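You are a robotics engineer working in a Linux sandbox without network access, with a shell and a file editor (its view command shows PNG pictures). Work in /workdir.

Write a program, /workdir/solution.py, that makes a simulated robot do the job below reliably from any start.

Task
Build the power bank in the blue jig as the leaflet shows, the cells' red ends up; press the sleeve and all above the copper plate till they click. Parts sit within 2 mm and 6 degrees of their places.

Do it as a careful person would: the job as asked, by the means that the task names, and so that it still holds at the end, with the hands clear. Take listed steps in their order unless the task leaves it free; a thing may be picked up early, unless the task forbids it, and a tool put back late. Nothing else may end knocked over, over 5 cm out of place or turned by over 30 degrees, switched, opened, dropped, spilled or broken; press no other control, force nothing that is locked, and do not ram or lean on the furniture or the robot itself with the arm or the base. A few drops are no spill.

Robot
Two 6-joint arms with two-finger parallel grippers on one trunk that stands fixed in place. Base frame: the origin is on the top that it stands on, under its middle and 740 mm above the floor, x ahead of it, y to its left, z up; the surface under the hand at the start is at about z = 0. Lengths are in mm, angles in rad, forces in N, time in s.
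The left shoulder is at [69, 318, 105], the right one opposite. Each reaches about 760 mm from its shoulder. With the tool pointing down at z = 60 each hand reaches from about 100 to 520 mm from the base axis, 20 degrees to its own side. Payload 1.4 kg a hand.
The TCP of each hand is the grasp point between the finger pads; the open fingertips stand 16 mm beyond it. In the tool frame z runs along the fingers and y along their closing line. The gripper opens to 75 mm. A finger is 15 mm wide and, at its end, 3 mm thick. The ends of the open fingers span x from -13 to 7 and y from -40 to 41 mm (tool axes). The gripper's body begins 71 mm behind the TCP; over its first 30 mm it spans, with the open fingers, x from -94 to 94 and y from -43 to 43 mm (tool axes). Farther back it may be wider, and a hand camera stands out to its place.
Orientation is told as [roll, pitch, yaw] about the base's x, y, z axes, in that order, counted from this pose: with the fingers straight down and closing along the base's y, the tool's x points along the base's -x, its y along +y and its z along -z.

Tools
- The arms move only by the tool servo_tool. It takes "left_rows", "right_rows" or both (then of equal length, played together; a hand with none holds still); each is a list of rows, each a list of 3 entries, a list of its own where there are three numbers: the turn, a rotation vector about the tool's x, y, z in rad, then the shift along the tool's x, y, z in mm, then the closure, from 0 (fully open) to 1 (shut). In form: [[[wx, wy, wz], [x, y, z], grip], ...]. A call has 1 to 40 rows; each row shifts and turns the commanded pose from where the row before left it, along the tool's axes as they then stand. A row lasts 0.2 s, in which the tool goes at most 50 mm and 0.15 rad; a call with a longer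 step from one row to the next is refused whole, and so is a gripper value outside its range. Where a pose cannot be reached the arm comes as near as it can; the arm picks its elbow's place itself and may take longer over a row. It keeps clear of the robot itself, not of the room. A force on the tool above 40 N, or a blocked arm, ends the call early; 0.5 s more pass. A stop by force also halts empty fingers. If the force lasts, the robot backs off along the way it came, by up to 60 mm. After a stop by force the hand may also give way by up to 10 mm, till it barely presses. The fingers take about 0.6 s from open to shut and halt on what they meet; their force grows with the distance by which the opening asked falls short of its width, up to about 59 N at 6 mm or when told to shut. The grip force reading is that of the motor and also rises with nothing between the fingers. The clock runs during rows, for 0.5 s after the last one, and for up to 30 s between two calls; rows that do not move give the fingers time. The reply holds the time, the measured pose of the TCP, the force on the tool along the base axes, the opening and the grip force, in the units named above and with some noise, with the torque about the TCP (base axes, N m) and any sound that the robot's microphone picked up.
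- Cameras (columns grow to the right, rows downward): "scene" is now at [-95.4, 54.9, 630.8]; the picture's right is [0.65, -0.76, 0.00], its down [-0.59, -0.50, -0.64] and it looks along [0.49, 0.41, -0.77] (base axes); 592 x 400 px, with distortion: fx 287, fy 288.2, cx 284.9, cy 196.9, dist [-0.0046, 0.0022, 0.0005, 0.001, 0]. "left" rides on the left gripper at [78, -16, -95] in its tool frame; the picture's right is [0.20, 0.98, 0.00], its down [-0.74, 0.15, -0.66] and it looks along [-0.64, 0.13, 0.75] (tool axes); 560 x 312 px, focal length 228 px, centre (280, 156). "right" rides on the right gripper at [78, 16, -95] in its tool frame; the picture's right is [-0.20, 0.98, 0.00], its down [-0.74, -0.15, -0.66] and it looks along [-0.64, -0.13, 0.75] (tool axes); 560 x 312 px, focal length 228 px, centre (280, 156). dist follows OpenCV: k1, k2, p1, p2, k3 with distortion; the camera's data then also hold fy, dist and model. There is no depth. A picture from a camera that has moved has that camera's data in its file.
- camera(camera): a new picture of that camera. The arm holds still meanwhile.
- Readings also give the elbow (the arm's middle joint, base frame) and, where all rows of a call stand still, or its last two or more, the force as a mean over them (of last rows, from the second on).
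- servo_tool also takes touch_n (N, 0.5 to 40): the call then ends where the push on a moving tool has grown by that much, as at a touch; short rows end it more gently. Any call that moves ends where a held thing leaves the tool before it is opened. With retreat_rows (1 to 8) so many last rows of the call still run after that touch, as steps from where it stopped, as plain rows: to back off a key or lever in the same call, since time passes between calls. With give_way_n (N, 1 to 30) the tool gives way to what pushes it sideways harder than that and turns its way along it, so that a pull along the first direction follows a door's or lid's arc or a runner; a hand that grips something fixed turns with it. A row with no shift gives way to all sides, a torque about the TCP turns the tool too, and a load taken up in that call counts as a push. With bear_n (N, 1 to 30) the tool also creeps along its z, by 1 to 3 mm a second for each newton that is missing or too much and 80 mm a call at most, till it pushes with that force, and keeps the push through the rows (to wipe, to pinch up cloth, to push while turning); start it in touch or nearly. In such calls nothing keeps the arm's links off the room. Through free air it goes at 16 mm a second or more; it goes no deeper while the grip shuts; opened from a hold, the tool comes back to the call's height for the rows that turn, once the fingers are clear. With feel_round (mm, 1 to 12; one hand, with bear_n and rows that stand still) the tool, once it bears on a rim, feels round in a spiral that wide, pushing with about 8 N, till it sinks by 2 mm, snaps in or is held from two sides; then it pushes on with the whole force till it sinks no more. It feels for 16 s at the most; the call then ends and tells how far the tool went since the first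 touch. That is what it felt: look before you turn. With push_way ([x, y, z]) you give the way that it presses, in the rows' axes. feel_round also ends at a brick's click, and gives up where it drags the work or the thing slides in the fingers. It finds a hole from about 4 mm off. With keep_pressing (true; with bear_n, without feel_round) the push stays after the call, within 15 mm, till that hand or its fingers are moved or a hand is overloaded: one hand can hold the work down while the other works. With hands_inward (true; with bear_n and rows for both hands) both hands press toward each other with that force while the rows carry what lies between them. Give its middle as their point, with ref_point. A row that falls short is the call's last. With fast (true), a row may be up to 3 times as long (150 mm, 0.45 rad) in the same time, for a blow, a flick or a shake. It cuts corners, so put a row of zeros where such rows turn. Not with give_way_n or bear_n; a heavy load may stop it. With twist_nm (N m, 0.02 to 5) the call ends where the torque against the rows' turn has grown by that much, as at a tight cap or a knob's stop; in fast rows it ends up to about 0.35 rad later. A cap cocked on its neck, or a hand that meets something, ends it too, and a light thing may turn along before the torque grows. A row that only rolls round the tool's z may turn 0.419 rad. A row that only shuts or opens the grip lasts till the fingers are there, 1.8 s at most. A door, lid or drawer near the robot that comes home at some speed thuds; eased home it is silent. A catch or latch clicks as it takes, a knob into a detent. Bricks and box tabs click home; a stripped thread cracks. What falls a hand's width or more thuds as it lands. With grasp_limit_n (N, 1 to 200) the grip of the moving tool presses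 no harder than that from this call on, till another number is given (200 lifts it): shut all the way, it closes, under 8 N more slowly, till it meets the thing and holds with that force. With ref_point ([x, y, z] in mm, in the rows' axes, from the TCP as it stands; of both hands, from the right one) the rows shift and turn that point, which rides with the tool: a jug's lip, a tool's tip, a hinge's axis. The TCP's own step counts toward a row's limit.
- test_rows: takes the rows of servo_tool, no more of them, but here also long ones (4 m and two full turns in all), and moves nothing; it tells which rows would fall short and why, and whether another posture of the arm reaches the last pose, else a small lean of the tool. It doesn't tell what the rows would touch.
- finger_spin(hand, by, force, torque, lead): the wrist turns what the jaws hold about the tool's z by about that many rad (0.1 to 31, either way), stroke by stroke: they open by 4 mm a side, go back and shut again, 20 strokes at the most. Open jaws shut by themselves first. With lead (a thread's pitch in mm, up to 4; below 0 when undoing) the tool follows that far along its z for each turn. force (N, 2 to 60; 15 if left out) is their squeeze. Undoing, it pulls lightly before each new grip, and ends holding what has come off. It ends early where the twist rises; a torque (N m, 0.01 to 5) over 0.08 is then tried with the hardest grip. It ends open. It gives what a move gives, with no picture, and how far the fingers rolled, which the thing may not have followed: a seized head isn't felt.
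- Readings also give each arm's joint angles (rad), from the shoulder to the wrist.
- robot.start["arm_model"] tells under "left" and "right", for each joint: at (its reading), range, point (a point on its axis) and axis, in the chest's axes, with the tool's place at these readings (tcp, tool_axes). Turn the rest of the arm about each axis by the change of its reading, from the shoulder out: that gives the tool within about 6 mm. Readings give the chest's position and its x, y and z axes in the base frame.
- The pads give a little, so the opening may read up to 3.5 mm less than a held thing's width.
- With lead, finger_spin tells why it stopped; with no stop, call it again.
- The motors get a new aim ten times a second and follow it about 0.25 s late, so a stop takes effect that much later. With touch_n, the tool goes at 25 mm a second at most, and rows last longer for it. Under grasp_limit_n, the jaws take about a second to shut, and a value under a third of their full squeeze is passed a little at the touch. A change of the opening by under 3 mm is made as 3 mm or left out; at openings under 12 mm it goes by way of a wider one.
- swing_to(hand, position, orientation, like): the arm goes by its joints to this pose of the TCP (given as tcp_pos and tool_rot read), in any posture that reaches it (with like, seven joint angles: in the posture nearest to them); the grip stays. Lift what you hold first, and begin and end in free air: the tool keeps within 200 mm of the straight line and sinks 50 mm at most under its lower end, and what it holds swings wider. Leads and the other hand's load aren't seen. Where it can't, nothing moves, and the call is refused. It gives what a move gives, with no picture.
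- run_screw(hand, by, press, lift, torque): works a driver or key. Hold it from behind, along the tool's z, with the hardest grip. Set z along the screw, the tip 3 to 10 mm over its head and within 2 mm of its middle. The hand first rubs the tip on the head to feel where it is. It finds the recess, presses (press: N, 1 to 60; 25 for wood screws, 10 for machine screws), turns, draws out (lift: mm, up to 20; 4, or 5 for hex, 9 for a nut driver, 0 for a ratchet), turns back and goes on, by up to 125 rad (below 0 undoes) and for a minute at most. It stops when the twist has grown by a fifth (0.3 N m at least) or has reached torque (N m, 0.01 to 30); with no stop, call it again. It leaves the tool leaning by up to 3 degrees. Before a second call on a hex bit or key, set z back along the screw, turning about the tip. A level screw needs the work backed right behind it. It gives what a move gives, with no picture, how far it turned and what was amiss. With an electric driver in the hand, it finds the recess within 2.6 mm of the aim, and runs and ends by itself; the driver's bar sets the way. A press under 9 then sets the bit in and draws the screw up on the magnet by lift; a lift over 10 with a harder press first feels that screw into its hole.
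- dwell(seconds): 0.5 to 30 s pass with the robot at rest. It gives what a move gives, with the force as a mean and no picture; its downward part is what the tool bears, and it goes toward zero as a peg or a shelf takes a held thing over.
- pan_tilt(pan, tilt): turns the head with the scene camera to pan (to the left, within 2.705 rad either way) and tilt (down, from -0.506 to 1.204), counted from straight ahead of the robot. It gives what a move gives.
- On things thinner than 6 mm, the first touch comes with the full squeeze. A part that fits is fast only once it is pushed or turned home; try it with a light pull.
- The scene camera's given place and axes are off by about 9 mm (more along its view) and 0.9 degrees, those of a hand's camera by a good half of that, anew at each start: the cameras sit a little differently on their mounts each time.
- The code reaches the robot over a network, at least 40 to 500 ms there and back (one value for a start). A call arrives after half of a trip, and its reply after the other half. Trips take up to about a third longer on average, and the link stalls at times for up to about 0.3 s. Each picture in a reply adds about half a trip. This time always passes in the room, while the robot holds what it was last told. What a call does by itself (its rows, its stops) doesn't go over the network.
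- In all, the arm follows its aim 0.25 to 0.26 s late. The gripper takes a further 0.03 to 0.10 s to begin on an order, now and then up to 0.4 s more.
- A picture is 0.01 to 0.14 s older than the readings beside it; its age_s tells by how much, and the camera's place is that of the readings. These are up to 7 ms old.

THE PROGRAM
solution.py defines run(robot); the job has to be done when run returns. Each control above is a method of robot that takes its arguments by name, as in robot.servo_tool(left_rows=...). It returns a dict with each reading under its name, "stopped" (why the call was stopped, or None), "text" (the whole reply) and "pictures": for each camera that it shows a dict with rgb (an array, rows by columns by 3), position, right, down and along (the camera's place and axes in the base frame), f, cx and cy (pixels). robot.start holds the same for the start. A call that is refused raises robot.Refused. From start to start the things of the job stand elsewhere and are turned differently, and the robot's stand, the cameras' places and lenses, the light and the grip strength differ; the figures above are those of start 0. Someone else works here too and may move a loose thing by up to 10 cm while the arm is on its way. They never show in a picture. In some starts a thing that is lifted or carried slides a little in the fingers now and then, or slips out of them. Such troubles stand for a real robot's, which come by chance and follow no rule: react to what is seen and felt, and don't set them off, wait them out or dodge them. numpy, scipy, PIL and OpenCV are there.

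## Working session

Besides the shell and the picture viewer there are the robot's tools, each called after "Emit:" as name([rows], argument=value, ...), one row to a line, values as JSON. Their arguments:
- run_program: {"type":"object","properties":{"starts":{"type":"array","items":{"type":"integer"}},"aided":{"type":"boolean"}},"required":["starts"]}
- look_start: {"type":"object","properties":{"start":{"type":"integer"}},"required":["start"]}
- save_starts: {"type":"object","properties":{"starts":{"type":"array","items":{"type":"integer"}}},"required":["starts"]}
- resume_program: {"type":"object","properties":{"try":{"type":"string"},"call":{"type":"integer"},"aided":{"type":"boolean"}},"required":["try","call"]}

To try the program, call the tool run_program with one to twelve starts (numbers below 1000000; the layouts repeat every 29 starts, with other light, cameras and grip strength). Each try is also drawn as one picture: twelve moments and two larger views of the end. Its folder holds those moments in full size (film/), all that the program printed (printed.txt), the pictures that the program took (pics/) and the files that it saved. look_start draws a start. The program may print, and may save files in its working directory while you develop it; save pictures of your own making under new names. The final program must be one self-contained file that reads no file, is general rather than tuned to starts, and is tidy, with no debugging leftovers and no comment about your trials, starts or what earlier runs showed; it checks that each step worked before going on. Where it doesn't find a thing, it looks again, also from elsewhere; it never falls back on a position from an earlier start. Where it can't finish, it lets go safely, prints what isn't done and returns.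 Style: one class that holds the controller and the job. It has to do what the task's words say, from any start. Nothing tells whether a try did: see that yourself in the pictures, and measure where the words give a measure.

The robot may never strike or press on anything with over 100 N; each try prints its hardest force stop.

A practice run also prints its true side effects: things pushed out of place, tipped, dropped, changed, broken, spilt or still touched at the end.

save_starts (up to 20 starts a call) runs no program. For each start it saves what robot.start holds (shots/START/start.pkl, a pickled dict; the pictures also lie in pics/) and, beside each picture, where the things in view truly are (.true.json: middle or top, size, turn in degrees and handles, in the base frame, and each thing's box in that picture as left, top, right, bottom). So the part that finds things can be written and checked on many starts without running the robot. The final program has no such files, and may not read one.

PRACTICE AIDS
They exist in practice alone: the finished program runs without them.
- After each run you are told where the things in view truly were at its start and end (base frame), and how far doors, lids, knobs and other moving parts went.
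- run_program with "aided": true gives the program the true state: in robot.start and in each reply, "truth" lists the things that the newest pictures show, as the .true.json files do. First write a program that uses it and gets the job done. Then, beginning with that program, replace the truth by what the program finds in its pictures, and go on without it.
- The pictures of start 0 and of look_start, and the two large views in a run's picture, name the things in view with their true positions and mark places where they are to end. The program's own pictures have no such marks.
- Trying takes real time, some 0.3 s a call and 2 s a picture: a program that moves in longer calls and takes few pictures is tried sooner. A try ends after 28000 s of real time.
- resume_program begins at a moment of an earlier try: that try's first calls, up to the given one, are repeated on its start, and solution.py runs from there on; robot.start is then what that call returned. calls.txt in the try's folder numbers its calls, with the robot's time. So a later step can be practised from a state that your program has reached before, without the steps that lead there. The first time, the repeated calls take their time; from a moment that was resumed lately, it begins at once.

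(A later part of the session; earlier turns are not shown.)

```bash
cd /workdir && cat src/20_vision.py
```

```text
    # ------------------------------------------------------------------ models

    @staticmethod
    def rim_of(layer):
        """The corners of a layer's outline, counter-clockwise."""
        radius = min(layer.corner, layer.length / 2, layer.width / 2)
        half = np.array([layer.length, layer.width]) / 2 - radius
        steps = int(np.clip(radius * 2, 4, 12)) if radius else 0
        points = []
        for quarter, signs in enumerate(((1, 1), (-1, 1), (-1, -1), (1, -1))):
            angles = (quarter + np.linspace(0, 1, steps + 1)) * np.pi / 2
            points += list(half * signs + radius * np.c_[np.cos(angles), np.sin(angles)])
        points = np.array(points) + (layer.x, layer.y)
        return points[norm(points - np.roll(points, 1, 0)) > 1e-6]

    def model_of(self, layers):
        """A shape's height map, for sight lines and clearances, and samples of its edges."""
        half = np.max([[abs(k.x) + k.length / 2, abs(k.y) + k.width / 2] for k in layers], 0) + 1
        heights = np.full(np.ceil(half[::-1] * 2 * GRID).astype(int), -1.0, np.float32)
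        paints, rims, posts = np.full(heights.shape, 99, np.uint8), [], []
        for index, layer in enumerate(layers):
            points = self.rim_of(layer)
            polygon, colour = [np.int32(((points + half) * GRID - 0.5) * 16)], list(COLOURS).index(layer.colour)
            level = layer.high if layer.kind != "hole" else layer.low or -1
            if layer.kind != "mark" and level > heights[int((layer.y + half[1]) * GRID), int((layer.x + half[0]) * GRID)] or layer.kind == "hole":
                cv2.fillPoly(heights, polygon, level, shift=4)
            cv2.fillPoly(paints, polygon, 99 if layer.kind == "hole" and layer.length < 60 or level < 0 else colour, shift=4)
            sides = np.roll(points, -1, 0) - points
            normals = unit(sides[:, ::-1] * (1, -1)) * (-1 if layer.kind == "hole" else 1)
            along = np.r_[0, np.cumsum(norm(sides))]
            count = int(max(12, along[-1] / SPACING))
            marks = (np.arange(count) + 0.5) * along[-1] / count
            side = np.searchsorted(along, marks) - 1
            places = points[side] + unit(sides[side]) * (marks - along[side])[:, None]
            outline = layer.kind != "hole" and (index == 0 or layer.colour != layers[0].colour)
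            outline = outline and layer.colour not in ("steel", "wood")
            tags = [layer.low, layer.high, colour, outline, index]
            rims.append(np.c_[places, normals[side], np.tile(tags, (count, 1))])
            if layer.kind == "solid" and layer.high - layer.low > 3:
                posts.append(np.c_[points, normals, np.tile(tags, (len(points), 1)),
                                   np.roll(normals, 1, 0)])
        top, spots = max(k.high for k in layers), []
        for colour in np.setdiff1d(paints, 99):
            cells = np.argwhere(cv2.erode(np.uint8(paints == colour), np.ones((11, 11))))
            cells = cells[self.chance.permutation(len(cells))[:len(cells) // 400 + 16]]
            spots.append(np.c_[(cells[:, ::-1] + 0.5) / GRID - half, heights[tuple(cells.T)], np.full(len(cells), colour)])
        return Record(half=half, top=top, heights=heights, inner=cv2.erode(heights, np.ones((4, 4))),
                      rims=np.vstack(rims), posts=np.vstack(posts or [np.zeros((0, 11))]),
                      spots=np.vstack(spots), radius=norm(half - 1), fair=0.2 + 0.9 / norm(half - 1), boxes=self.boxes_of(layers), skin=self.skin_of(layers[0], top))

    def skin_of(self, layer, top):
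        """Points on the hull of a shape, for its clearance while it is carried."""
        corners = self.rim_of(layer)
        sides = zip(corners, np.roll(corners, -1, 0))
        rim = np.vstack([np.linspace(a, b, int(norm(b - a) / 8) + 1, endpoint=False) for a, b in sides])
        rim = rim[::2] if layer.length < 30 else rim
        return np.vstack([np.c_[rim, np.full(len(rim), z)] for z in np.linspace(layer.low, top, int(top / 25) + 2)])

    @staticmethod
    def height_at(model, heights, points):
        cells = ((points[..., :2] + model.half) * GRID).astype(int)
        return heights[np.clip(cells[..., 1], 0, heights.shape[0] - 1),
                       np.clip(cells[..., 0], 0, heights.shape[1] - 1)]

    def hides(self, name, place, eye, points):
        """Which of the points the shape hides from the eye."""
        model, back = self.models[name], inverse(place)
        start = carry(back, points)
        ray = unit(carry(back, eye) - start) + 1e-9
        limits = (np.array([np.r_[-model.half, 0], np.r_[model.half, model.top]])[:, None] - start) / ray
        near = np.maximum(limits.min(0).max(1), 1.0)
        far = np.minimum(limits.max(0).min(1), norm(eye - points))
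        hidden = far > near
        if hidden.any():
            near, far = near[hidden, None], far[hidden, None]
            steps = near + (far - near) * np.linspace(0, 1, int((far - near).max() / 1.2) + 2)
            path = start[hidden, None] + steps[..., None] * ray[hidden, None]
            below = path[..., 2] < self.height_at(model, model.inner, path) - 0.2
            hidden[hidden] = (below & (path[..., 2] > 0.2)).any(1)
        return hidden

    @staticmethod
    def finger_corners(opening):
        """The corners of both fingers' sections: front inner, front outer, back outer, back inner."""
        corners = FINGER[:, [[1, 3, 0], [1, 4, 0], [2, 4, 0], [2, 3, 0]]] + Y * opening / 2
        return np.array([corners, corners * (1, -1, 1)])

    def finger_edges(self, opening):
        """Edge rows of the open fingers' outline, in the tool frame."""
        rows = []
        for corners in self.finger_corners(opening):
            line = corners[[2, 1, 0, 0, 0, 1, 2], [1, 1, 1, 0, 3, 3, 3]]
            for first, second, count in zip(line, line[1:], (10, 14, 3, 6, 14, 8)):
                points = first + (np.arange(count)[:, None] + 0.5) / count * (second - first)
                tags = np.r_[unit(second - first), corners[1].mean(0) - (first + second) / 2,
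                             list(COLOURS).index("finger"), 1, 0]
                rows.append(np.c_[points, np.tile(tags, (count, 1))])
        return np.vstack(rows)

    def edges_of(self, name, place, view):
        """Rows of point, tangent, way into the shape, colour, outline flag, layer for its edges."""
        rows = self.finger_edges(view.opening) if name == "fingers" else self.own_edges(name, place, view)
        rows[:, :9] = (rows[:, :9].reshape(-1, 3) @ place[:3, :3].T).reshape(-1, 9)
        rows[:, :3] += place[:3, 3]
        return rows

    def own_edges(self, name, place, view):
        model, eye = self.models[name], carry(inverse(place), view.pose[:3, 3])
        scale = view.f / norm(eye - Z * model.top / 2)
        rims = model.rims[::int(max(1, 2.2 / (SPACING * scale)))]
        normal = np.c_[rims[:, 2:4], np.zeros(len(rims))]
        tangent, tags = np.cross(Z, normal), rims[:, 6:9]
        low, high = np.c_[rims[:, :2], rims[:, 4]], np.c_[rims[:, :2], rims[:, 5]]
        facing = (unit(eye - high) * normal).sum(1)
        wall = facing * (rims[:, 5] - rims[:, 4]) * scale
        above, under = eye[2] > rims[:, 5], (eye[2] < 0) & (rims[:, 4] == 0)
        upper = np.c_[high, tangent, np.where(above[:, None], -normal, -Z), tags]
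        upper[(wall > 0) & above, 10] = 0
        lower = np.c_[low, tangent, np.where(wall[:, None] > 0, Z, -normal), tags]
        lower[(wall > 0) & under, 10] = 0
        rows = [upper[np.where(above, (wall <= 0) | (wall > 2.2), wall > 0)], lower[(wall > 0) | under]]
        posts = model.posts
        sight = unit(eye[:2] - posts[:, :2])
        after, before = (sight * posts[:, 2:4]).sum(1), (sight * posts[:, 9:11]).sum(1)
        for post in posts[after * before < 0]:
            count = int(max(2, (post[5] - post[4]) * min(1 / SPACING, scale / 2.5)))
            inward = np.r_[-post[2:4] - post[9:11], 0]
            inward -= unit(np.r_[eye[:2] - post[:2], 0]) * (inward[:2] @ unit(eye[:2] - post[:2]))
            levels = post[4] + (post[5] - post[4]) * (np.arange(count) + 0.5) / count
            rows.append(np.c_[np.tile(post[:2], (count, 1)), levels,
                              np.tile(np.r_[Z, inward, post[6:9]], (count, 1))])
        return np.vstack(rows)

    # ------------------------------------------------------------------ pictures

    def view_of(self, camera, picture):
        rgb, f = np.asarray(picture["rgb"]), picture["f"]
        centre = np.array([picture["cx"], picture["cy"]]) - 0.5
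        if "dist" in picture:
            lens = np.array([[f, 0, centre[0]], [0, picture["fy"], centre[1]], [0, 0, 1]])
            even = np.array([[f, 0, centre[0]], [0, f, centre[1]], [0, 0, 1]])
            rgb = cv2.undistort(rgb, lens, np.array(picture["dist"], float), None, even)
        image = cv2.GaussianBlur(rgb.astype(np.float32), (0, 0), 0.5)
        logs = np.log(cv2.GaussianBlur(image, (0, 0), 0.5) + 10)
        tones = np.dstack([logs[..., 0] - logs[..., 1], logs[..., 2] - logs[..., 1], logs.mean(2)])
        sample = tones[::3, ::3].reshape(-1, 3)
        casts = self.casts.setdefault(camera, [])
        wood = np.array([0.16, -0.29, 4.75])
        for _ in range(4):
            near = sample[(norm(sample[:, :2] - wood[:2]) < 0.11) & (sample[:, 2] > 3.9)]
            wood = np.median(near, 0) if len(near) > 300 else wood
        casts.append(wood)
        tones -= np.median(casts, 0) - (0.16, -0.29, 0)
        tones = np.dstack([tones, cv2.GaussianBlur(tones[..., 0] + tones[..., 1], (0, 0), 1.0)])
        left, _, right = np.linalg.svd(np.c_[picture["right"], picture["down"], picture["along"]])
        told = pose(picture["position"], left @ right)
        return Record(camera=camera, image=image, tones=tones, f=f, centre=centre, told=told,
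                      pose=told, free=np.ones(rgb.shape[:2], np.uint8), maps={}, seen=[], denied=[])

    def mask_fingers(self, view):
        view.free[:] = 1
        rail = np.array(list(itertools.product((-30, 12), (-62, 62), (-60, -70))))
        pieces = [corners[k:k + 2].reshape(-1, 3) for corners in self.finger_corners(view.opening)
                  for k in range(len(FINGER) - 2)]
        for piece in pieces + [rail]:
            cv2.fillConvexPoly(view.free, cv2.convexHull(np.int32(
                np.rint(self.project(view, carry(view.tool, piece))))), 0)
        view.free = cv2.erode(view.free, np.ones((7, 7)))

    @staticmethod
    def project(view, points):
        local = (points - view.pose[:3, 3]) @ view.pose[:3, :3]
        return view.centre + view.f * local[..., :2] / np.maximum(local[..., 2:], 5)

    @staticmethod
    def unproject(view, pixel, height):
        ray = view.pose[:3, :3] @ np.r_[(np.asarray(pixel) - view.centre) / view.f, 1]
        return view.pose[:3, 3] + ray * (height - view.pose[2, 3]) / min(ray[2], -0.02)

    @staticmethod
    def lookup(image, pixels, *first):
        cells = np.rint(pixels).astype(int)
        return image[(*first, np.clip(cells[..., 1], 0, image.shape[len(first)] - 1),
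                      np.clip(cells[..., 0], 0, image.shape[len(first) + 1] - 1))]

    @staticmethod
    def likeness(tones, colour):
        """How well tones match a colour (a name or an array of indices), from 0 to 1."""
        ranges = COLOUR_TABLE[list(COLOURS).index(colour) if isinstance(colour, str) else colour]
        like = 1
        for index, soft in enumerate((0.08, 0.08, 0.25, 0.05)):
            tone, low, high = tones[..., index], ranges[..., index, 0], ranges[..., index, 1]
            like = np.minimum(like, 1 - np.maximum(low - tone, tone - high) / soft)
        return np.maximum(like, 0)

    def colour_map(self, view, colour):
        if colour not in view.maps:
            tones = view.tones
            if colour == "glint":
                light = np.uint8(np.clip(tones[::2, ::2, 2] * 80 + 128, 0, 255))
                round_about = cv2.resize(cv2.medianBlur(light, 21), view.free.shape[::-1]) / 80 - 1.6
                tones = tones - round_about[..., None] * (0, 0, 1, 0)
            view.maps[colour] = np.float32(self.likeness(tones, colour))
        return view.maps[colour]

    @staticmethod
    def edge_maps(view):
        """Edge strength in eight directions, widened by a pixel."""
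        if "edges" not in view.maps:
            across, down = (cv2.Sobel(view.image, -1, *order) / 8 for order in ((1, 0), (0, 1)))
            light, maps = view.image.mean(2) + 30, []
            for angle in np.arange(8) * np.pi / 8:
                normal = norm(across * np.cos(angle) + down * np.sin(angle))
                tangent = norm(down * np.cos(angle) - across * np.sin(angle))
                strength = np.float32(np.maximum(normal - tangent, 0) / light) ** 2
                strength = cv2.dilate(strength / (strength + EDGE ** 2), np.ones((3, 3)))
                maps.append(cv2.GaussianBlur(strength, (0, 0), 0.7))
            view.maps["edges"] = np.array(maps)
        return view.maps["edges"]

    def before(self, view, parts, place, others, reach):
        """Those of the other shapes that may hide some of a group from a view."""
        def ball(name, where):
            model = self.models[name]
            return carry(where, Z * model.top / 2) - view.pose[:3, 3], np.hypot(model.radius, model.top / 2)

        def hiding(ray, radius, target, size):
            along = np.clip(ray @ target / (target @ target), 0, 1)
            return norm(ray - along * target) < radius + along * (size + reach)

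        targets = [ball(name, place @ offset) for name, offset in parts]
        return [other for other in others if any(hiding(*ball(*other), *target) for target in targets)]

    def seen_edges(self, view, parts, place, others=()):
        """The edge samples of a rigid group that the view shows, with their pixels and normals."""
        placed = [(name, place @ offset) for name, offset in parts]
        rows = np.vstack([self.edges_of(name, where, view) for name, where in placed])
        total = len(rows)
        for name, where in placed + list(others):
            if name in self.models:
                rows = rows[~self.hides(name, where, view.pose[:3, 3], rows[:, :3])]
                total = len(rows) if any(where is own for _, own in placed) else total
        pixels = self.project(view, rows[:, :3])
        along = self.project(view, rows[:, :3] + 0.1 * rows[:, 3:6]) - pixels
        normals = unit(along[:, ::-1] * (1, -1))
        inward = ((self.project(view, rows[:, :3] + 0.1 * rows[:, 6:9]) - pixels) * normals).sum(1)
        normals[inward > 0] *= -1
        shown = ((pixels > 2) & (pixels < np.array(view.free.shape[::-1]) - 3)).all(1)
        shown &= self.lookup(view.free, pixels) > 0
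        return Record(rows=rows[shown], pixels=pixels[shown], normals=normals[shown],
                      share=shown.sum() / max(total, 1))

    def edge_offers(self, view, seen, reach):
        """Offsets along each sample's normal at which the picture has an edge, and their merit."""
        steps = np.arange(-reach - 2, reach + 2.1, 0.5)
        path = np.float32(seen.pixels[:, None] + steps[:, None] * seen.normals[:, None])
        tangent = np.float32(seen.normals[:, None, ::-1] * (1, -1))
        profile = sum(cv2.remap(view.image, path + shift * tangent, None, cv2.INTER_LINEAR,
                                borderMode=cv2.BORDER_REPLICATE) for shift in (-1, 0, 1)) / 3
        slope = norm(profile[:, 2:] - profile[:, :-2])
        before, peak, after = slope[:, 2:-4], slope[:, 3:-3], slope[:, 4:-2]
        offsets = steps[4:-4] + 0.25 * (before - after) / np.minimum(before - 2 * peak + after, -1e-6)
        strength = (peak / (profile[:, 4:-4].mean(2) + 30)) ** 2
        tones = cv2.remap(view.tones, path, None, cv2.INTER_LINEAR, borderMode=cv2.BORDER_REPLICATE)
        like = self.likeness(tones, seen.rows[:, 9].astype(int)[:, None])
        inside = np.maximum(like[:, :-8], like[:, 1:-7])
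        merit = strength / (strength + EDGE ** 2) * (0.1 + 0.9 * inside)
        merit *= np.where(seen.rows[:, 10:11] > 0, 1 - 0.6 * like[:, 8:], 0.7)
        return offsets, merit * ((peak > before) & (peak >= after))

    @staticmethod
    def slopes(view, seen, origin):
        """How far each sample moves along its normal, in pixels, for a twist about the origin."""
        local = (seen.rows[:, :3] - view.pose[:3, 3]) @ view.pose[:3, :3]
        push = np.c_[seen.normals, -(seen.normals * local[:, :2]).sum(1) / local[:, 2]]
        push = (push * view.f / local[:, 2:]) @ view.pose[:3, :3].T
        return np.c_[np.cross(seen.rows[:, :3] - origin, push), push]

    def fit(self, view, parts, start, doubt, others=(), first=None, widths=(2.0, 1.0, 0.6)):
        """Fits a rigid group's edges to the view, from a pose with the covariance `doubt`."""
        place = start if first is None else first
        prior = np.diag(np.r_[np.zeros(6), BLEED ** -2])
        prior[:6, :6] = np.linalg.inv(doubt)
        found = Record(pose=place, doubt=doubt, weight=np.zeros((6, 6)), score=0.0, share=0.0, count=0)
        for width in widths:
            seen = self.seen_edges(view, parts, place, others)
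            if len(seen.rows) < 6:
                return found
            offsets, merit = self.edge_offers(view, seen, np.ceil(2 * width + 1))
            slopes, shift = np.c_[self.slopes(view, seen, place[:3, 3]), seen.rows[:, 10]], np.zeros(7)
            noise = 0.35 ** 2 * max(1.0, len(slopes) / 30)
            for _ in range(4):
                pull = merit * np.exp(-0.5 * ((offsets - (slopes @ shift)[:, None]) / width) ** 2)
                best = np.arange(len(pull)), pull.argmax(1)
                weight = slopes.T * pull[best] @ slopes / noise
                shift = np.linalg.solve(weight + prior, slopes.T @ (pull[best] * offsets[best]) / noise
                                        + prior[:, :6] @ gap(place, start))
            place = nudge(place, shift[:6])
        weight = weight[:6, :6] - np.outer(weight[6, :6], weight[6, :6]) / (weight[6, 6] + prior[6, 6])
        return Record(pose=place, doubt=np.linalg.inv(weight + prior[:6, :6]), weight=weight, share=seen.share,
                      score=pull[best].sum() / np.where(seen.rows[:, 10] > 0, 1, 0.7).sum(),
                      count=len(slopes), seen=seen, pull=pull[best], miss=offsets[best] - slopes @ shift)

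    def search(self, view, parts, start, reach, swing, others=(), axes=np.eye(3)):
        """The best few poses, with their scores, within `reach` along two axes and `swing` round the third."""
        step = 2.4 * norm(start[:3, 3] - view.pose[:3, 3]) / view.f
        radius = max(self.models[name].radius if name in self.models else 50 for name, _ in parts)
        line = np.arange(-np.ceil(reach / step), np.ceil(reach / step) + 1) * step
        shifts = np.array(list(itertools.product(line, line))) @ axes[:, :2].T
        count = int(np.ceil(swing * radius / (1.5 * step)))
        edges, found = self.edge_maps(view), []
        for angle in np.linspace(-swing, swing, 2 * count + 1):
            place = nudge(start, np.r_[axes[:, 2] * angle, 0, 0, 0])
            seen = self.seen_edges(view, parts, place, others)
            if len(seen.rows) < 6:
                continue
            some = np.unique(np.linspace(0, len(seen.rows) - 1, 130).astype(int))
            rows, normals = seen.rows[some], seen.normals[some]
            pixels = self.project(view, rows[:, :3] + shifts[:, None])
            way = np.rint(np.arctan2(normals[:, 1], normals[:, 0]) * 8 / np.pi).astype(int) % 8
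            merit = self.lookup(edges, pixels, way)
            for index in np.unique(rows[:, 9]).astype(int):
                own, like = rows[:, 9] == index, self.colour_map(view, list(COLOURS)[index])
                inside, outside = (self.lookup(like, pixels[:, own] + k * normals[own]) for k in (-2.0, 2.5))
                merit[:, own] *= (0.1 + 0.9 * inside) * np.where(rows[own, 10] > 0, 1 - 0.6 * outside, 0.7)
            scores = np.where(self.lookup(view.free, pixels) > 0, merit, 0.2).mean(1)
            found += [(scores[k], nudge(place, np.r_[0, 0, 0, shifts[k]])) for k in np.argsort(-scores)[:6]]
        best = []
        for score, place in sorted(found, key=lambda entry: -entry[0]):
            apart = (gap(place, other) * np.r_[[radius] * 3, 1, 1, 1] for _, other in best)
            if all(norm(twist) > 2.5 * step for twist in apart):
                best.append((score, place))
                if len(best) == 3:
                    break
        return best

    def fill(self, view, name, place, others=()):
        """How well the faces of a shape show their colours, from 0 to 1."""
        model, eye = self.models[name], carry(inverse(place), view.pose[:3, 3])
        scale = view.f / norm(eye)
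        walls = model.rims[(model.rims[:, 8] == 0) & (model.rims[:, 6] != list(COLOURS).index("steel"))][::1 + int(model.radius / 20)]
        facing = (unit(eye - np.c_[walls[:, :2], walls[:, 5]])[:, :2] * walls[:, 2:4]).sum(1)
        walls = walls[(facing > 0.3) & (facing * (walls[:, 5] - walls[:, 4]) * scale > 4)]
        spots = np.vstack([np.c_[walls[:, :2], walls[:, 4:6] @ (1 - k, k), walls[:, 6]] for k in (0.4, 0.7)]
                          + [model.spots] * int(unit(eye - Z * model.top)[2] > 0.3))
        points = carry(place, spots[:, :3])
        pixels = self.project(view, points)
        shown = (self.lookup(view.free, pixels) > 0) & ((pixels > 0) & (pixels < view.free.shape[::-1])).all(1)
        for other, where in [(name, place)] + list(others):
            shown[shown] = ~self.hides(other, where, view.pose[:3, 3], points[shown])
        colours = spots[shown, 3].astype(int)
        like = self.likeness(self.lookup(view.tones, pixels[shown]), colours)
        each = [like[colours == colour].mean() for colour in np.unique(colours) if (colours == colour).sum() > 5]
        return like.mean() * (0.4 + 0.6 * min(1.0, min(each) / 0.5)) if each else 0.8

    def grade(self, view, parts, found, others=()):
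        """Gives a fit its quality, from its edges and from the colours of its first part."""
        found.fill = self.fill(view, parts[0][0], found.pose @ parts[0][1], others)
        found.quality = found.score * found.fill ** 1.5 * min(1.0, found.count / 15)
        return found

    def locate(self, view, parts, start, doubt, reach, swing, others=()):
        """Searches round a pose and fits the most promising places; gives the best fit."""
        others = self.before(view, parts, start, others, reach)
        fits = [self.grade(view, parts, self.fit(view, parts, start, doubt, others, first), others)
                for _, first in self.search(view, parts, start, reach, swing, others) or [(0, start)]]
        return max(fits, key=lambda found: found.quality)
```

```bash
cd /workdir && cat src/40_survey.py
```

```text
    # ------------------------------------------------------------------ things

    def add(self, name, place, loft=0.3, wobble=0.0, built=False, free=100.0):
        """Enters a thing, with the doubt in its height, tilt and place. Records compare by their number."""
        self.count += 1
        self.things.append(Record(number=self.count, name=name, pose=place, level=place[2, 3], loft=loft,
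                                  wobble=wobble, free=free, proof=1.0, built=built, slot=None, looks=0))
        return self.things[-1]

    def middle(self, thing):
        return carry(thing.pose, Z * self.models[thing.name].top / 2)

    def around(self, thing=None):
        """The other things, as shapes that may hide one."""
        posts = [("post", pose(place)) for place in [np.zeros(3)] + [arm.base for arm in self.arms.values()]]
        return posts + [(other.name, other.pose) for other in self.things if other is not thing and other.name not in ("tray", "foot")]

    def missing(self):
        """The names of the parts of which too few are known for sure."""
        names = [thing.name for thing in self.things if thing.proof >= SURE]
        return [name for name in PARTS if names.count(name) < (len(HOLES) if name == "cell" else 1)]

    def loose(self, name=None):
        return [thing for thing in self.things if not thing.built and name in (None, thing.name)]

    def tall(self):
        """The names of the loose parts that could be in the hand's way wherever someone puts them."""
        return [thing.name for thing in self.loose() if self.models[thing.name].top > 20]

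    def look(self, arm):
        view = self.view_of(arm.name, self.robot.camera(camera=arm.name)["pictures"][arm.name])
        view.joints, view.opening = self.joints_for(arm, view.told @ inverse(arm.mount)), arm.opening
        arm.joints = view.joints
        self.place_view(view)
        self.mask_fingers(view)
        return view

    def shows(self, view, point, limit=360):
        pixel, ray = self.project(view, point), point - view.pose[:3, 3]
        inside = (pixel > -15).all() and (pixel < np.array(view.free.shape[::-1]) + 15).all()
        return inside and norm(ray) < limit and ray @ view.pose[:3, 2] > 40

    def sight(self, view, thing, least=3.0):
        """Looks for a known thing in a view, as far round its place as that is in doubt."""
        parts, doubt = [(thing.name, np.eye(4))], self.doubt_in(view, thing)
        reach = 2.5 * np.sqrt(np.diag(doubt)[3:].max())
        others = self.before(view, parts, thing.pose, self.around(thing), reach)
        first, widths = thing.pose, (2, 1, 0.6)
        if max(reach, least) > 3:
            swing = 0 if self.models[thing.name].radius < 15 else min(2.5 * doubt[2, 2] ** 0.5, 0.25)
            doubt = doubt + spread(0, least / 2, least / 2, 0)
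            first = self.locate(view, parts, first, doubt, np.clip(reach, least, 70), swing, others).pose
            widths = (3, 2, 1, 0.6) if reach > 20 else widths
        found = self.grade(view, parts, self.fit(view, parts, thing.pose, doubt, others, first, widths), others)
        nearness = np.clip((400 - norm(self.middle(thing) - view.pose[:3, 3])) / 170, 0, 1)
        found.proof = max(found.quality - self.models[thing.name].fair, -0.2) * nearness * np.clip(2 * found.share - 0.7, 0, 1)
        return found

    def review(self, view, things):
        """Sights things in a view; what it confirms gains proof and serves the calibration."""
        for thing in things:
            if self.shows(view, self.middle(thing)):
                found = self.sight(view, thing, 20 if thing.name == "foot" else 3)
                self.say("  sight", thing.name, thing.number, found.score, found.fill, found.quality, found.share, gap(thing.pose, found.pose)[2:] * [57, 1, 1, 1])
                thing.proof = min(thing.proof + found.proof * (not thing.built), 1.0)
                if (found.share > 0.4 or found.count > 60) and found.quality > self.models[thing.name].fair + 0.03:
                    self.note(view, thing, found)
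                elif found.share > 0.5 and not thing.built:
                    view.denied.append(thing)
                if thing.proof < 0:
                    self.things.remove(thing)
        if view.seen:
            self.calibrate()
            self.place_view(view)

    def cover(self, view, mask, points, margin=2):
        """Blanks the hull of some points in a mask of the view."""
        points = points[(points - view.pose[:3, 3]) @ view.pose[:3, 2] > 15]
        if len(points) > 2:
            hull = cv2.convexHull(np.int32(np.rint(self.project(view, points))))
            cv2.fillConvexPoly(mask, hull, 0)
            cv2.polylines(mask, [hull], True, 0, 2 * margin)

    def unexplained(self, view, name, colour):
        """A mask of where in a view a patch of a colour may tell of another part of one kind."""
        mask, corners = view.free.copy(), np.array(list(itertools.product((-1, 1), repeat=3)))
        for place, half, _ in self.fixtures(self.arms[view.camera]) if colour in NEUTRAL else ():
            if max(half) < 400:
                edges = np.linspace(corners * (1, 1, -1), corners, 8).reshape(-1, 3)
                self.cover(view, mask, carry(place, edges * half * (0.85, 0.85, 1)), 0)
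        for thing in self.things:
            model = self.models[thing.name]
            rival = thing.name != name and model.radius * model.top < 300 and not thing.built
            solid = thing.name not in BEARERS or thing.name == "foot" and colour == "black"
            if solid and thing.proof >= SURE and not rival and thing not in view.denied:
                self.cover(view, mask, carry(thing.pose, model.skin))
        return mask

    def blobs(self, view, colour, mask, least=6):
        """The pixels of each patch of a colour, the largest first."""
        patches = np.uint8(self.colour_map(view, colour) > 0.6) & mask
        if colour == "grey":
            patches = cv2.morphologyEx(patches, cv2.MORPH_OPEN, np.ones((7, 7)))
        count, labels, stats, _ = cv2.connectedComponentsWithStats(patches)
        large = sorted((k for k in range(1, count) if stats[k, 4] >= least), key=lambda k: -stats[k, 4])
        return [np.argwhere(labels == k)[:, ::-1] for k in large[:40]]

    def tipped(self, name, point, yaw, tilt=np.pi / 2):
        """The pose of a round part that rests with its middle over a point and its top tilted toward a yaw."""
        model = self.models[name]
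        height = (model.half[0] - 1) * np.sin(tilt) + model.top / 2 * np.cos(tilt)
        return flat(*point, yaw) @ pose(Z * height, turn(Y * tilt)) @ pose(-Z * model.top / 2)

    def guesses(self, view, name, blob, height):
        """The poses that a patch suggests for a part, each with how far to search in yaw."""
        part = PARTS[name]
        spot = self.unproject(view, blob.mean(0), part.level + height)[:2]
        points = np.array([self.unproject(view, pixel, part.level + min(height, 9))[:2] for pixel in blob[::len(blob) // 60 + 1]])
        axis, centre = np.linalg.eigh(np.cov(points.T))[1][:, 1], (*points.mean(0), 0)
        yaw = np.arctan2(axis[1], axis[0])
        if part.turns:
            yaw -= np.pi / 2 * (name == "port cover")
            swing = np.pi / 2 if height > 15 else 0.35
            return [(flat(*spot, part.level, yaw + k * np.pi), swing) for k in range(3 - part.turns)]
        return [(place, 0) for place in [flat(*spot)] + (self.fallen(name, centre, yaw) if height < 40 else [])]

    def fallen(self, name, point, yaw):
        """The ways in which a round part may lie or lean over a point."""
        places = [self.tipped(name, point, yaw + k * np.pi / 5) for k in range(0, 10, 5 if name == "cell" else 1)]
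        return places + [self.tipped(name, point, k * np.pi / 3, 0.6) for k in range(6 * (name == "indicator"))]

    def on_table(self, point):
        return (-60 < point[0] < self.jig.pose[0, 3] + 340 and -400 < point[1] - self.jig.pose[1, 3] < 560
                and self.distances(self.boxes(self.walls), np.r_[point[:2], 5, 0][None]).min() > -8)

    def discover(self, view, name):
        """Looks for more parts of one kind in the unexplained parts of a view."""
        part, model = PARTS[name], self.models[name]
        for colour, height, size in part.cues:
            mask = self.unexplained(view, name, colour)
            for blob in self.blobs(view, colour, mask):
                spot = self.unproject(view, blob.mean(0), part.level + height)
                ray = spot - view.pose[:3, 3]
                extent = np.sqrt(len(blob) * (unit(ray) @ view.pose[:3, 2]) ** 3) * norm(ray) / view.f
                if not (0.5 < extent / size < 1.7 and norm(ray) < 330 and self.on_table(spot)) or self.lookup(mask, blob).mean() < 0.5:
                    continue
                self.try_out(view, name, self.guesses(view, name, blob, height), 4 if model.radius < 15 else 10 + height / 3, mask)

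    def best_fits(self, view, name, guesses, reach):
        """The fits of the most promising guesses at a part, the best first."""
        parts, (loft, wobble) = [(name, np.eye(4))], self.unrest(name)
        others = self.before(view, parts, guesses[0][0], self.around(), 40)
        others = [other for other in others if other[0] != name or norm(gap(other[1], guesses[0][0])[3:]) > 12]
        offers = [offer for place, swing in guesses
                  for offer in self.search(view, parts, place, reach, swing, others)[:3 if swing else 1]]
        fits = [self.grade(view, parts, self.fit(view, parts, place, spread(wobble + 0.3, 20, 10, loft + 0.7), others), others)
                for score, place in sorted(offers, key=lambda offer: -offer[0])[:4] if score > 0.15]
        return sorted((found for found in fits if found.share > 0.6), key=lambda found: -found.quality)

    def unrest(self, name):
        """By how many mm and degrees a loose part may be off its level and off the plumb."""
        small = self.models[name].radius < 15 and name != "cell"
        return (4.0, 4.0) if small else (1.0 if PARTS[name].level else 0.3, 0.0)

    def try_out(self, view, name, guesses, reach, mask):
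        """Fits the most promising guesses at a part and claims the best of them."""
        model, fits = self.models[name], self.best_fits(view, name, guesses, reach)
        self.say("  guess", name, [(round(float(f.quality), 2), f.pose[:3, 3].round(), float(f.pose[2, 2].round(1))) for f in fits[:2]])
        for found in fits[:3]:
            if found.quality > max(model.fair + 0.05, 0.8 * fits[0].quality) and self.claim(name, found.pose):
                self.cover(view, mask, carry(found.pose, model.skin))

    def rested(self, name, place, level):
        """The pose on a level support that is nearest to a fitted one."""
        tilt = np.arccos(np.clip(place[2, 2], -1, 1))
        if tilt < (0.42 if name == "indicator" else 0.9):
            return flat(*place[:2, 3], level, yaw_of(place))
        middle = carry(place, Z * self.models[name].top / 2)
        return self.tipped(name, (*middle[:2], level), np.arctan2(place[1, 2], place[0, 2]), tilt if tilt < 0.9 else np.pi / 2)

    def weigh(self, thing):
        """A thing's fits in all kept views that show it, and the proof that they add up to."""
        fits = [(view, self.sight(view, thing)) for view in self.views if self.shows(view, self.middle(thing))]
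        return fits, sum(found.proof for _, found in fits)

    def clash(self, first, second):
        """Whether two things would take up the same room."""
        small, large = sorted((first, second), key=lambda thing: self.models[thing.name].radius)
        if large.name == "tray" and small.name != "tray" or large.name in BEARERS and self.models[small.name].radius < 15:
            return False
        model = self.models[large.name]
        beyond = np.abs(carry(inverse(large.pose), self.middle(small)) - Z * model.top / 2) - np.r_[model.half, model.top / 2 + 10]
        return beyond.max() < 0.4 * min(self.models[small.name].half)

    def claim(self, name, place):
        """Enters a newly fitted part, unless the kept views deny it or favour another in its room."""
        known = self.things
        thing = self.add(name, self.rested(name, place, PARTS[name].level), *self.unrest(name))
        rivals = [other for other in known[:-1] if self.clash(thing, other)]
        self.things = rest = [other for other in known[:-1] if other not in rivals]
        fits, proof = self.weigh(thing)
        if proof < 0.03 or any(other.built or self.weigh(other)[1] > proof - 0.02 for other in rivals):
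            self.things = known[:-1]
            return False
        self.things, thing.proof = rest + [thing], min(proof, 1.0)
        for other in rivals:
            other.proof = -1
        for view, found in fits:
            if found.proof > 0:
                self.note(view, thing, found)
        self.calibrate(1)
        self.say("  NEW", name, thing.number, proof, self.middle(thing), thing.pose[2, 2], [(o.name, o.number) for o in rivals])
        return True

    def scan(self, view):
        """Takes from a view all that it tells of the arm's errors and of the things on the table."""
        things = [thing for thing in self.things if thing not in self.stack[1:]]
        for large in (True, False):
            self.review(view, [thing for thing in things if (self.models[thing.name].radius > 30) == large])
        self.views = self.views[-24:] + [view]
        self.interest *= 1 - 0.85 * self.coverage(view, self.table, True)
        for name in sorted({*self.missing(), *self.tall(), *(thing.name for thing in view.denied)}, key=lambda name: -self.models[name].radius * self.models[name].top):
            self.discover(view, name)
        for kept in self.views:
            self.place_view(kept)
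        for first, second in itertools.combinations(self.things, 2):
            if first.name == second.name and min(first.proof, second.proof) >= 0 and not second.built and self.clash(first, second):
                weaker = min(first, second, key=lambda thing: thing.proof + thing.built)
                weaker.proof = -1
                self.things.remove(weaker)

    # ------------------------------------------------------------------ survey

    def find_jig(self, views):
        fits = []
        for view in views:
            for blob in self.blobs(view, "blue", view.free, 250)[:6]:
                place = self.unproject(view, blob.mean(0), 10)
                if 100 < place[0] < 450:
                    fits.append(self.locate(view, [("jig", np.eye(4))], flat(*place[:2], 0, -np.pi / 2),
                                            spread(1, 10, 20, 8), 25, 0.2))
        best = max(fits, key=lambda found: found.score * found.share, default=None)
        if best is None or best.score < 0.25:
            return None
        return self.add("jig", flat(*best.pose[:2, 3], 0, yaw_of(best.pose)), 0.1, built=True)

    def find_walls(self, views, margin):
        """Boxes for the wall at the table's left end and for the leaflets that lean at its back."""
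        x, y = self.jig.pose[:2, 3]
        ahead, across = np.arange(x + 170, x + 400, 2.0), np.arange(y - 1000, y + 800, 4.0)
        grid = np.dstack([*np.meshgrid(ahead, across, indexing="ij"), np.zeros((len(ahead), len(across)))])
        maps = {colour: np.max([cv2.remap(self.colour_map(view, colour), np.float32(self.project(view, grid)), None, cv2.INTER_LINEAR)
                                for view in views], 0) > 0.5 for colour in ("paper", "wood")}
        wall = max(across[maps["wood"].mean(0) > 0.3].max(initial=0), y + 450)
        boxes = [(pose((0, wall - margin + 500, 0)), (2000, 500, 2000), 0)]
        paper = cv2.morphologyEx(np.uint8(maps["paper"] & (across < wall - 30)), cv2.MORPH_OPEN, np.ones((2, 2)))
        count, labels, stats, _ = cv2.connectedComponentsWithStats(cv2.morphologyEx(paper, cv2.MORPH_CLOSE, np.ones((9, 9))))
        for label in np.flatnonzero((stats[:, 2] > 40) & (stats[:, 1] + stats[:, 3] == len(ahead)) & (np.arange(count) > 0)):
            hull = cv2.convexHull(np.argwhere(labels == label)[:, ::-1])
            sheet = cv2.fillConvexPoly(np.zeros_like(paper), hull, 1) > 0
            foot = np.where(sheet.any(0), ahead[sheet.argmax(0)], np.inf)
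            front = foot < np.percentile(foot[sheet.any(0)], 25) + 14
            slope, offset = np.polyfit(across[front], foot[front], 1)
            low, high = across[front][[0, -1]]
            place = flat(offset + slope * (low + high) / 2, (low + high) / 2, 0, -slope) @ pose(axes=turn(Y * LEAFLET_LEAN))
            boxes.append((place @ pose((60 - margin, 0, 140)), (60, (high - low) / 2 + margin + 5, 200), 0))
        return boxes

    def viewpoint(self, arm, target, distance):
        """A random posture, or None, from which the camera has a point in front of the fingers."""
        outward = unit((target - arm.base) * (1, 1, 0))
        spot = carry(self.mount_of(arm), unit(np.array([0, -0.28, 1])) * distance)
        yaw, lean, roll = self.chance.uniform((-1.7, -0.3, -0.25), (1.7, 0.8, 0.25))
        axes = turn(np.cross(outward, Z) * lean) @ turn(outward * roll) @ turn(Z * (np.arctan2(*outward[1::-1]) + yaw)) @ DOWN
        return self.reach(arm, pose(target - axes @ spot, axes), 0.08)

    def sight_fingers(self, view):
        free, view.free = view.free, np.ones_like(view.free)
        parts, doubt = [("fingers", np.eye(4))], spread(0.8, 0.8, 6, 6)
        fits = [self.fit(view, parts, view.tool, doubt, first=first, widths=(3, 2, 1, 0.6))
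                for _, first in self.search(view, parts, view.tool, 14, 0, axes=view.pose[:3, :3])]
        found, view.free = max(fits, key=lambda found: found.score), free
        if found.score > 0.5:
            self.note(view, None, found)

    def study(self, arm):
        """Calibrates an arm on pictures of the jig and of its own fingers, which it returns."""
        views, target = [], self.jig.pose[:3, 3]
        for distance in (330, 270, 230, 200, 200):
            boxes, margin = self.obstacles(arm), min(self.slop(arm), 45) + 8
            postures = []
            for extra in np.repeat(np.arange(0, 200, 20), 60):
                joints = self.viewpoint(arm, target, distance + extra)
                if joints is not None and self.room(arm, joints, boxes, CRUISE - 5) > margin:
                    postures.append(joints)
                    if len(postures) == (25 if views else 1):
                        break
            postures.sort(key=lambda joints: -min([norm((joints - view.joints) * (2, 1, 1, 1, 2, 0.6)) for view in views] + [9]))
            if any(self.travel(arm, joints) for joints in postures[:4]):
                views.append(self.look(arm))
                self.learn(views[-1])
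        arm.last, arm.studied = views[-1], True
        return views

    def learn(self, view):
        self.sight_fingers(view)
        found = self.sight(view, self.jig)
        if found.quality > 0.27 and found.share > 0.4:
            self.note(view, self.jig, found)
        self.calibrate(3)

    def rescan(self, view):
        """Scans a view that was taken before its arm was calibrated."""
        self.place_view(view)
        self.mask_fingers(view)
        view.seen[:] = [seen for seen in view.seen if not seen.thing]
        self.sightings = [sighting for sighting in self.sightings if sighting.seen]
        self.scan(view)

    def coverage(self, view, points, exact=False):
        """How well a view shows each point of the table, from 0 to 1; exactly, with what hides them."""
        rays = points - view.pose[:3, 3]
        pixels = self.project(view, points)
        shown = ((pixels > 12) & (pixels < np.array(view.free.shape[::-1]) - 12)).all(1)
        shown &= (self.lookup(view.free, pixels) > 0) & (-rays[:, 2] > 0.5 * norm(rays)) & (rays @ view.pose[:3, 2] > 50)
        for name, place in self.around() if exact else ():
            if self.models[name].radius > 30 and self.models[name].top > 20:
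                chosen = shown & (norm(points[:, :2] - place[:2, 3]) > 20)
                shown[chosen] = ~self.hides(name, place, view.pose[:3, 3], points[chosen])
        return shown * np.clip((360 - norm(rays)) / 130, 0, 1)

    def best_views(self, arm, points, interest):
        """The postures of an arm that show most of what is of interest, each with its worth."""
        boxes, offers = self.obstacles(arm), []
        for target in points[self.chance.choice(len(points), 300, p=interest / interest.sum())]:
            joints = self.viewpoint(arm, target, self.chance.uniform(170, 280))
            if joints is not None:
                view = Record(pose=self.tool_at(arm, joints) @ self.mount_of(arm), f=arm.last.f, centre=arm.last.centre, free=arm.last.free)
                offers.append((self.coverage(view, points) @ interest, joints, view))
        offers.sort(key=lambda offer: -offer[0])
        free = (offer for offer in offers if self.room(arm, offer[1], boxes, CRUISE - 10) > 10)
        return [(self.coverage(view, points, True) @ interest, arm, joints) for _, joints, view in itertools.islice(free, 6)]

    def use(self, arm):
        """Parks the other arm."""
        for other in self.arms.values():
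            if other is not arm:
                self.park(other)
        self.busy = arm

    def explore(self, names, limit=40):
        """Looks at the least known parts of the table until no part of these names is missing."""
        for _ in range(limit):
            if not set(names) & set(self.missing()):
                break
            doubtful = [thing for thing in self.loose() if thing.proof < SURE and thing.name in self.missing()]
            points = np.vstack([self.table] + [self.middle(thing) + Z * self.models[thing.name].top / 4 for thing in doubtful])
            interest = np.r_[self.interest, [(20 + 200 * thing.proof) * 0.5 ** thing.looks for thing in doubtful]] + 1e-6
            offers = [offer for arm in self.arms.values() for offer in self.best_views(arm, points, interest)]
            for worth, arm, joints in sorted(offers, key=lambda offer: -offer[0] * (1.5 if offer[1] is self.busy else 1)):
                self.use(arm)
                if self.travel(arm, joints):
                    break
            view = self.look(self.busy)
            self.say("explore", self.busy.name, worth, self.interest.sum(), self.missing(), [(t.name, round(float(t.proof), 2)) for t in doubtful])
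            for thing in doubtful:
                thing.looks += self.coverage(view, self.middle(thing)[None])[0]
            self.scan(view)
        return not set(names) & set(self.missing())

    def anchor(self, scenes, margin):
        """Gives the scene camera's views their poses by the large known things, and finds the walls anew."""
        parts = [(thing.name, inverse(self.jig.pose) @ thing.pose) for thing in self.things if self.models[thing.name].radius > 30]
        for view in scenes:
            found = self.locate(view, parts, self.jig.pose, spread(1, 1, 12, 10), 30, 0.0)
            found = self.fit(view, parts, self.jig.pose, spread(1, 1, 12, 10), first=found.pose)
            self.say("anchor", found.score, gap(self.jig.pose, found.pose) * [57, 57, 57, 1, 1, 1])
            if found.score > 0.25:
                view.pose = self.jig.pose @ inverse(found.pose) @ view.pose
        self.walls = self.find_walls(scenes, margin)

    def find_furniture(self, scenes):
        """Enters the rack and the trays, which low fingers could meet; the next job's tray is kept clear of."""
        for name, offset in (("rack", (-185, 15)), ("next tray", (415, 30))):
            fits = [self.locate(view, [(name, np.eye(4))], self.jig.pose @ flat(*offset), spread(0.3, 20, 50, 0.5), 80, 0.4, self.around())
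                    for view in scenes]
            found = max(fits, key=lambda found: found.score * found.share)
            self.say(name, found.score, found.quality, found.pose[:3, 3])
            if found.score > 0.33 and name == "rack":
                self.add(name, self.rested(name, found.pose, 0), built=True)
            elif found.score > 0.33:
                place = self.rested(name, found.pose, 0)
                self.walls += [(raised(place, 4), (75, 110, 4), 0), (raised(place, 12), (60, 100, 12), 0)]
        for plate in self.loose("copper plate")[:1]:
            yaw = wrap(yaw_of(plate.pose) + np.pi / 2, np.pi) - np.pi / 2
            self.add("tray", flat(*plate.pose[:2, 3], 0, yaw) @ flat(35, 0), built=True)

    def survey(self):
        """Finds the jig, calibrates both arms and finds all parts; False if there is no jig."""
        for arm in self.arms.values():
            self.park(arm)
        scenes = []
        for pans in ((0.55, -0.45), (0.1, 1.0, -0.9)):
            for pan in pans if not self.jig else ():
                self.robot.pan_tilt(pan=pan, tilt=0.95)
                scenes.append(self.view_of("scene", self.robot.camera(camera="scene")["pictures"]["scene"]))
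            self.jig = self.jig or self.find_jig(scenes)
        if not self.jig:
            return False
        x, y = self.jig.pose[:2, 3]
        self.walls = self.find_walls(scenes, 25)
        self.table = np.array([(a, b, 10) for a in np.arange(-15, x + 300, 15) for b in np.arange(y - 370, y + 520, 15) if self.on_table((a, b))], float)
        self.interest = np.exp(-norm(self.table - (x + 40, y + 40, 10)) / 400)
        views = []
        for arm in sorted(self.arms.values(), key=lambda arm: -norm(arm.base - self.jig.pose[:3, 3])):
            self.use(arm)
            views += self.study(arm)
        for arm in self.arms.values():
            self.add("foot", pose(arm.base), 0.5, built=True, free=0.01)
        for view in views[::-1]:
            self.rescan(view)
        self.anchor(scenes, 8)
        self.explore(PARTS)
        self.anchor(scenes, 3)
        self.find_furniture(scenes)
        return True
```

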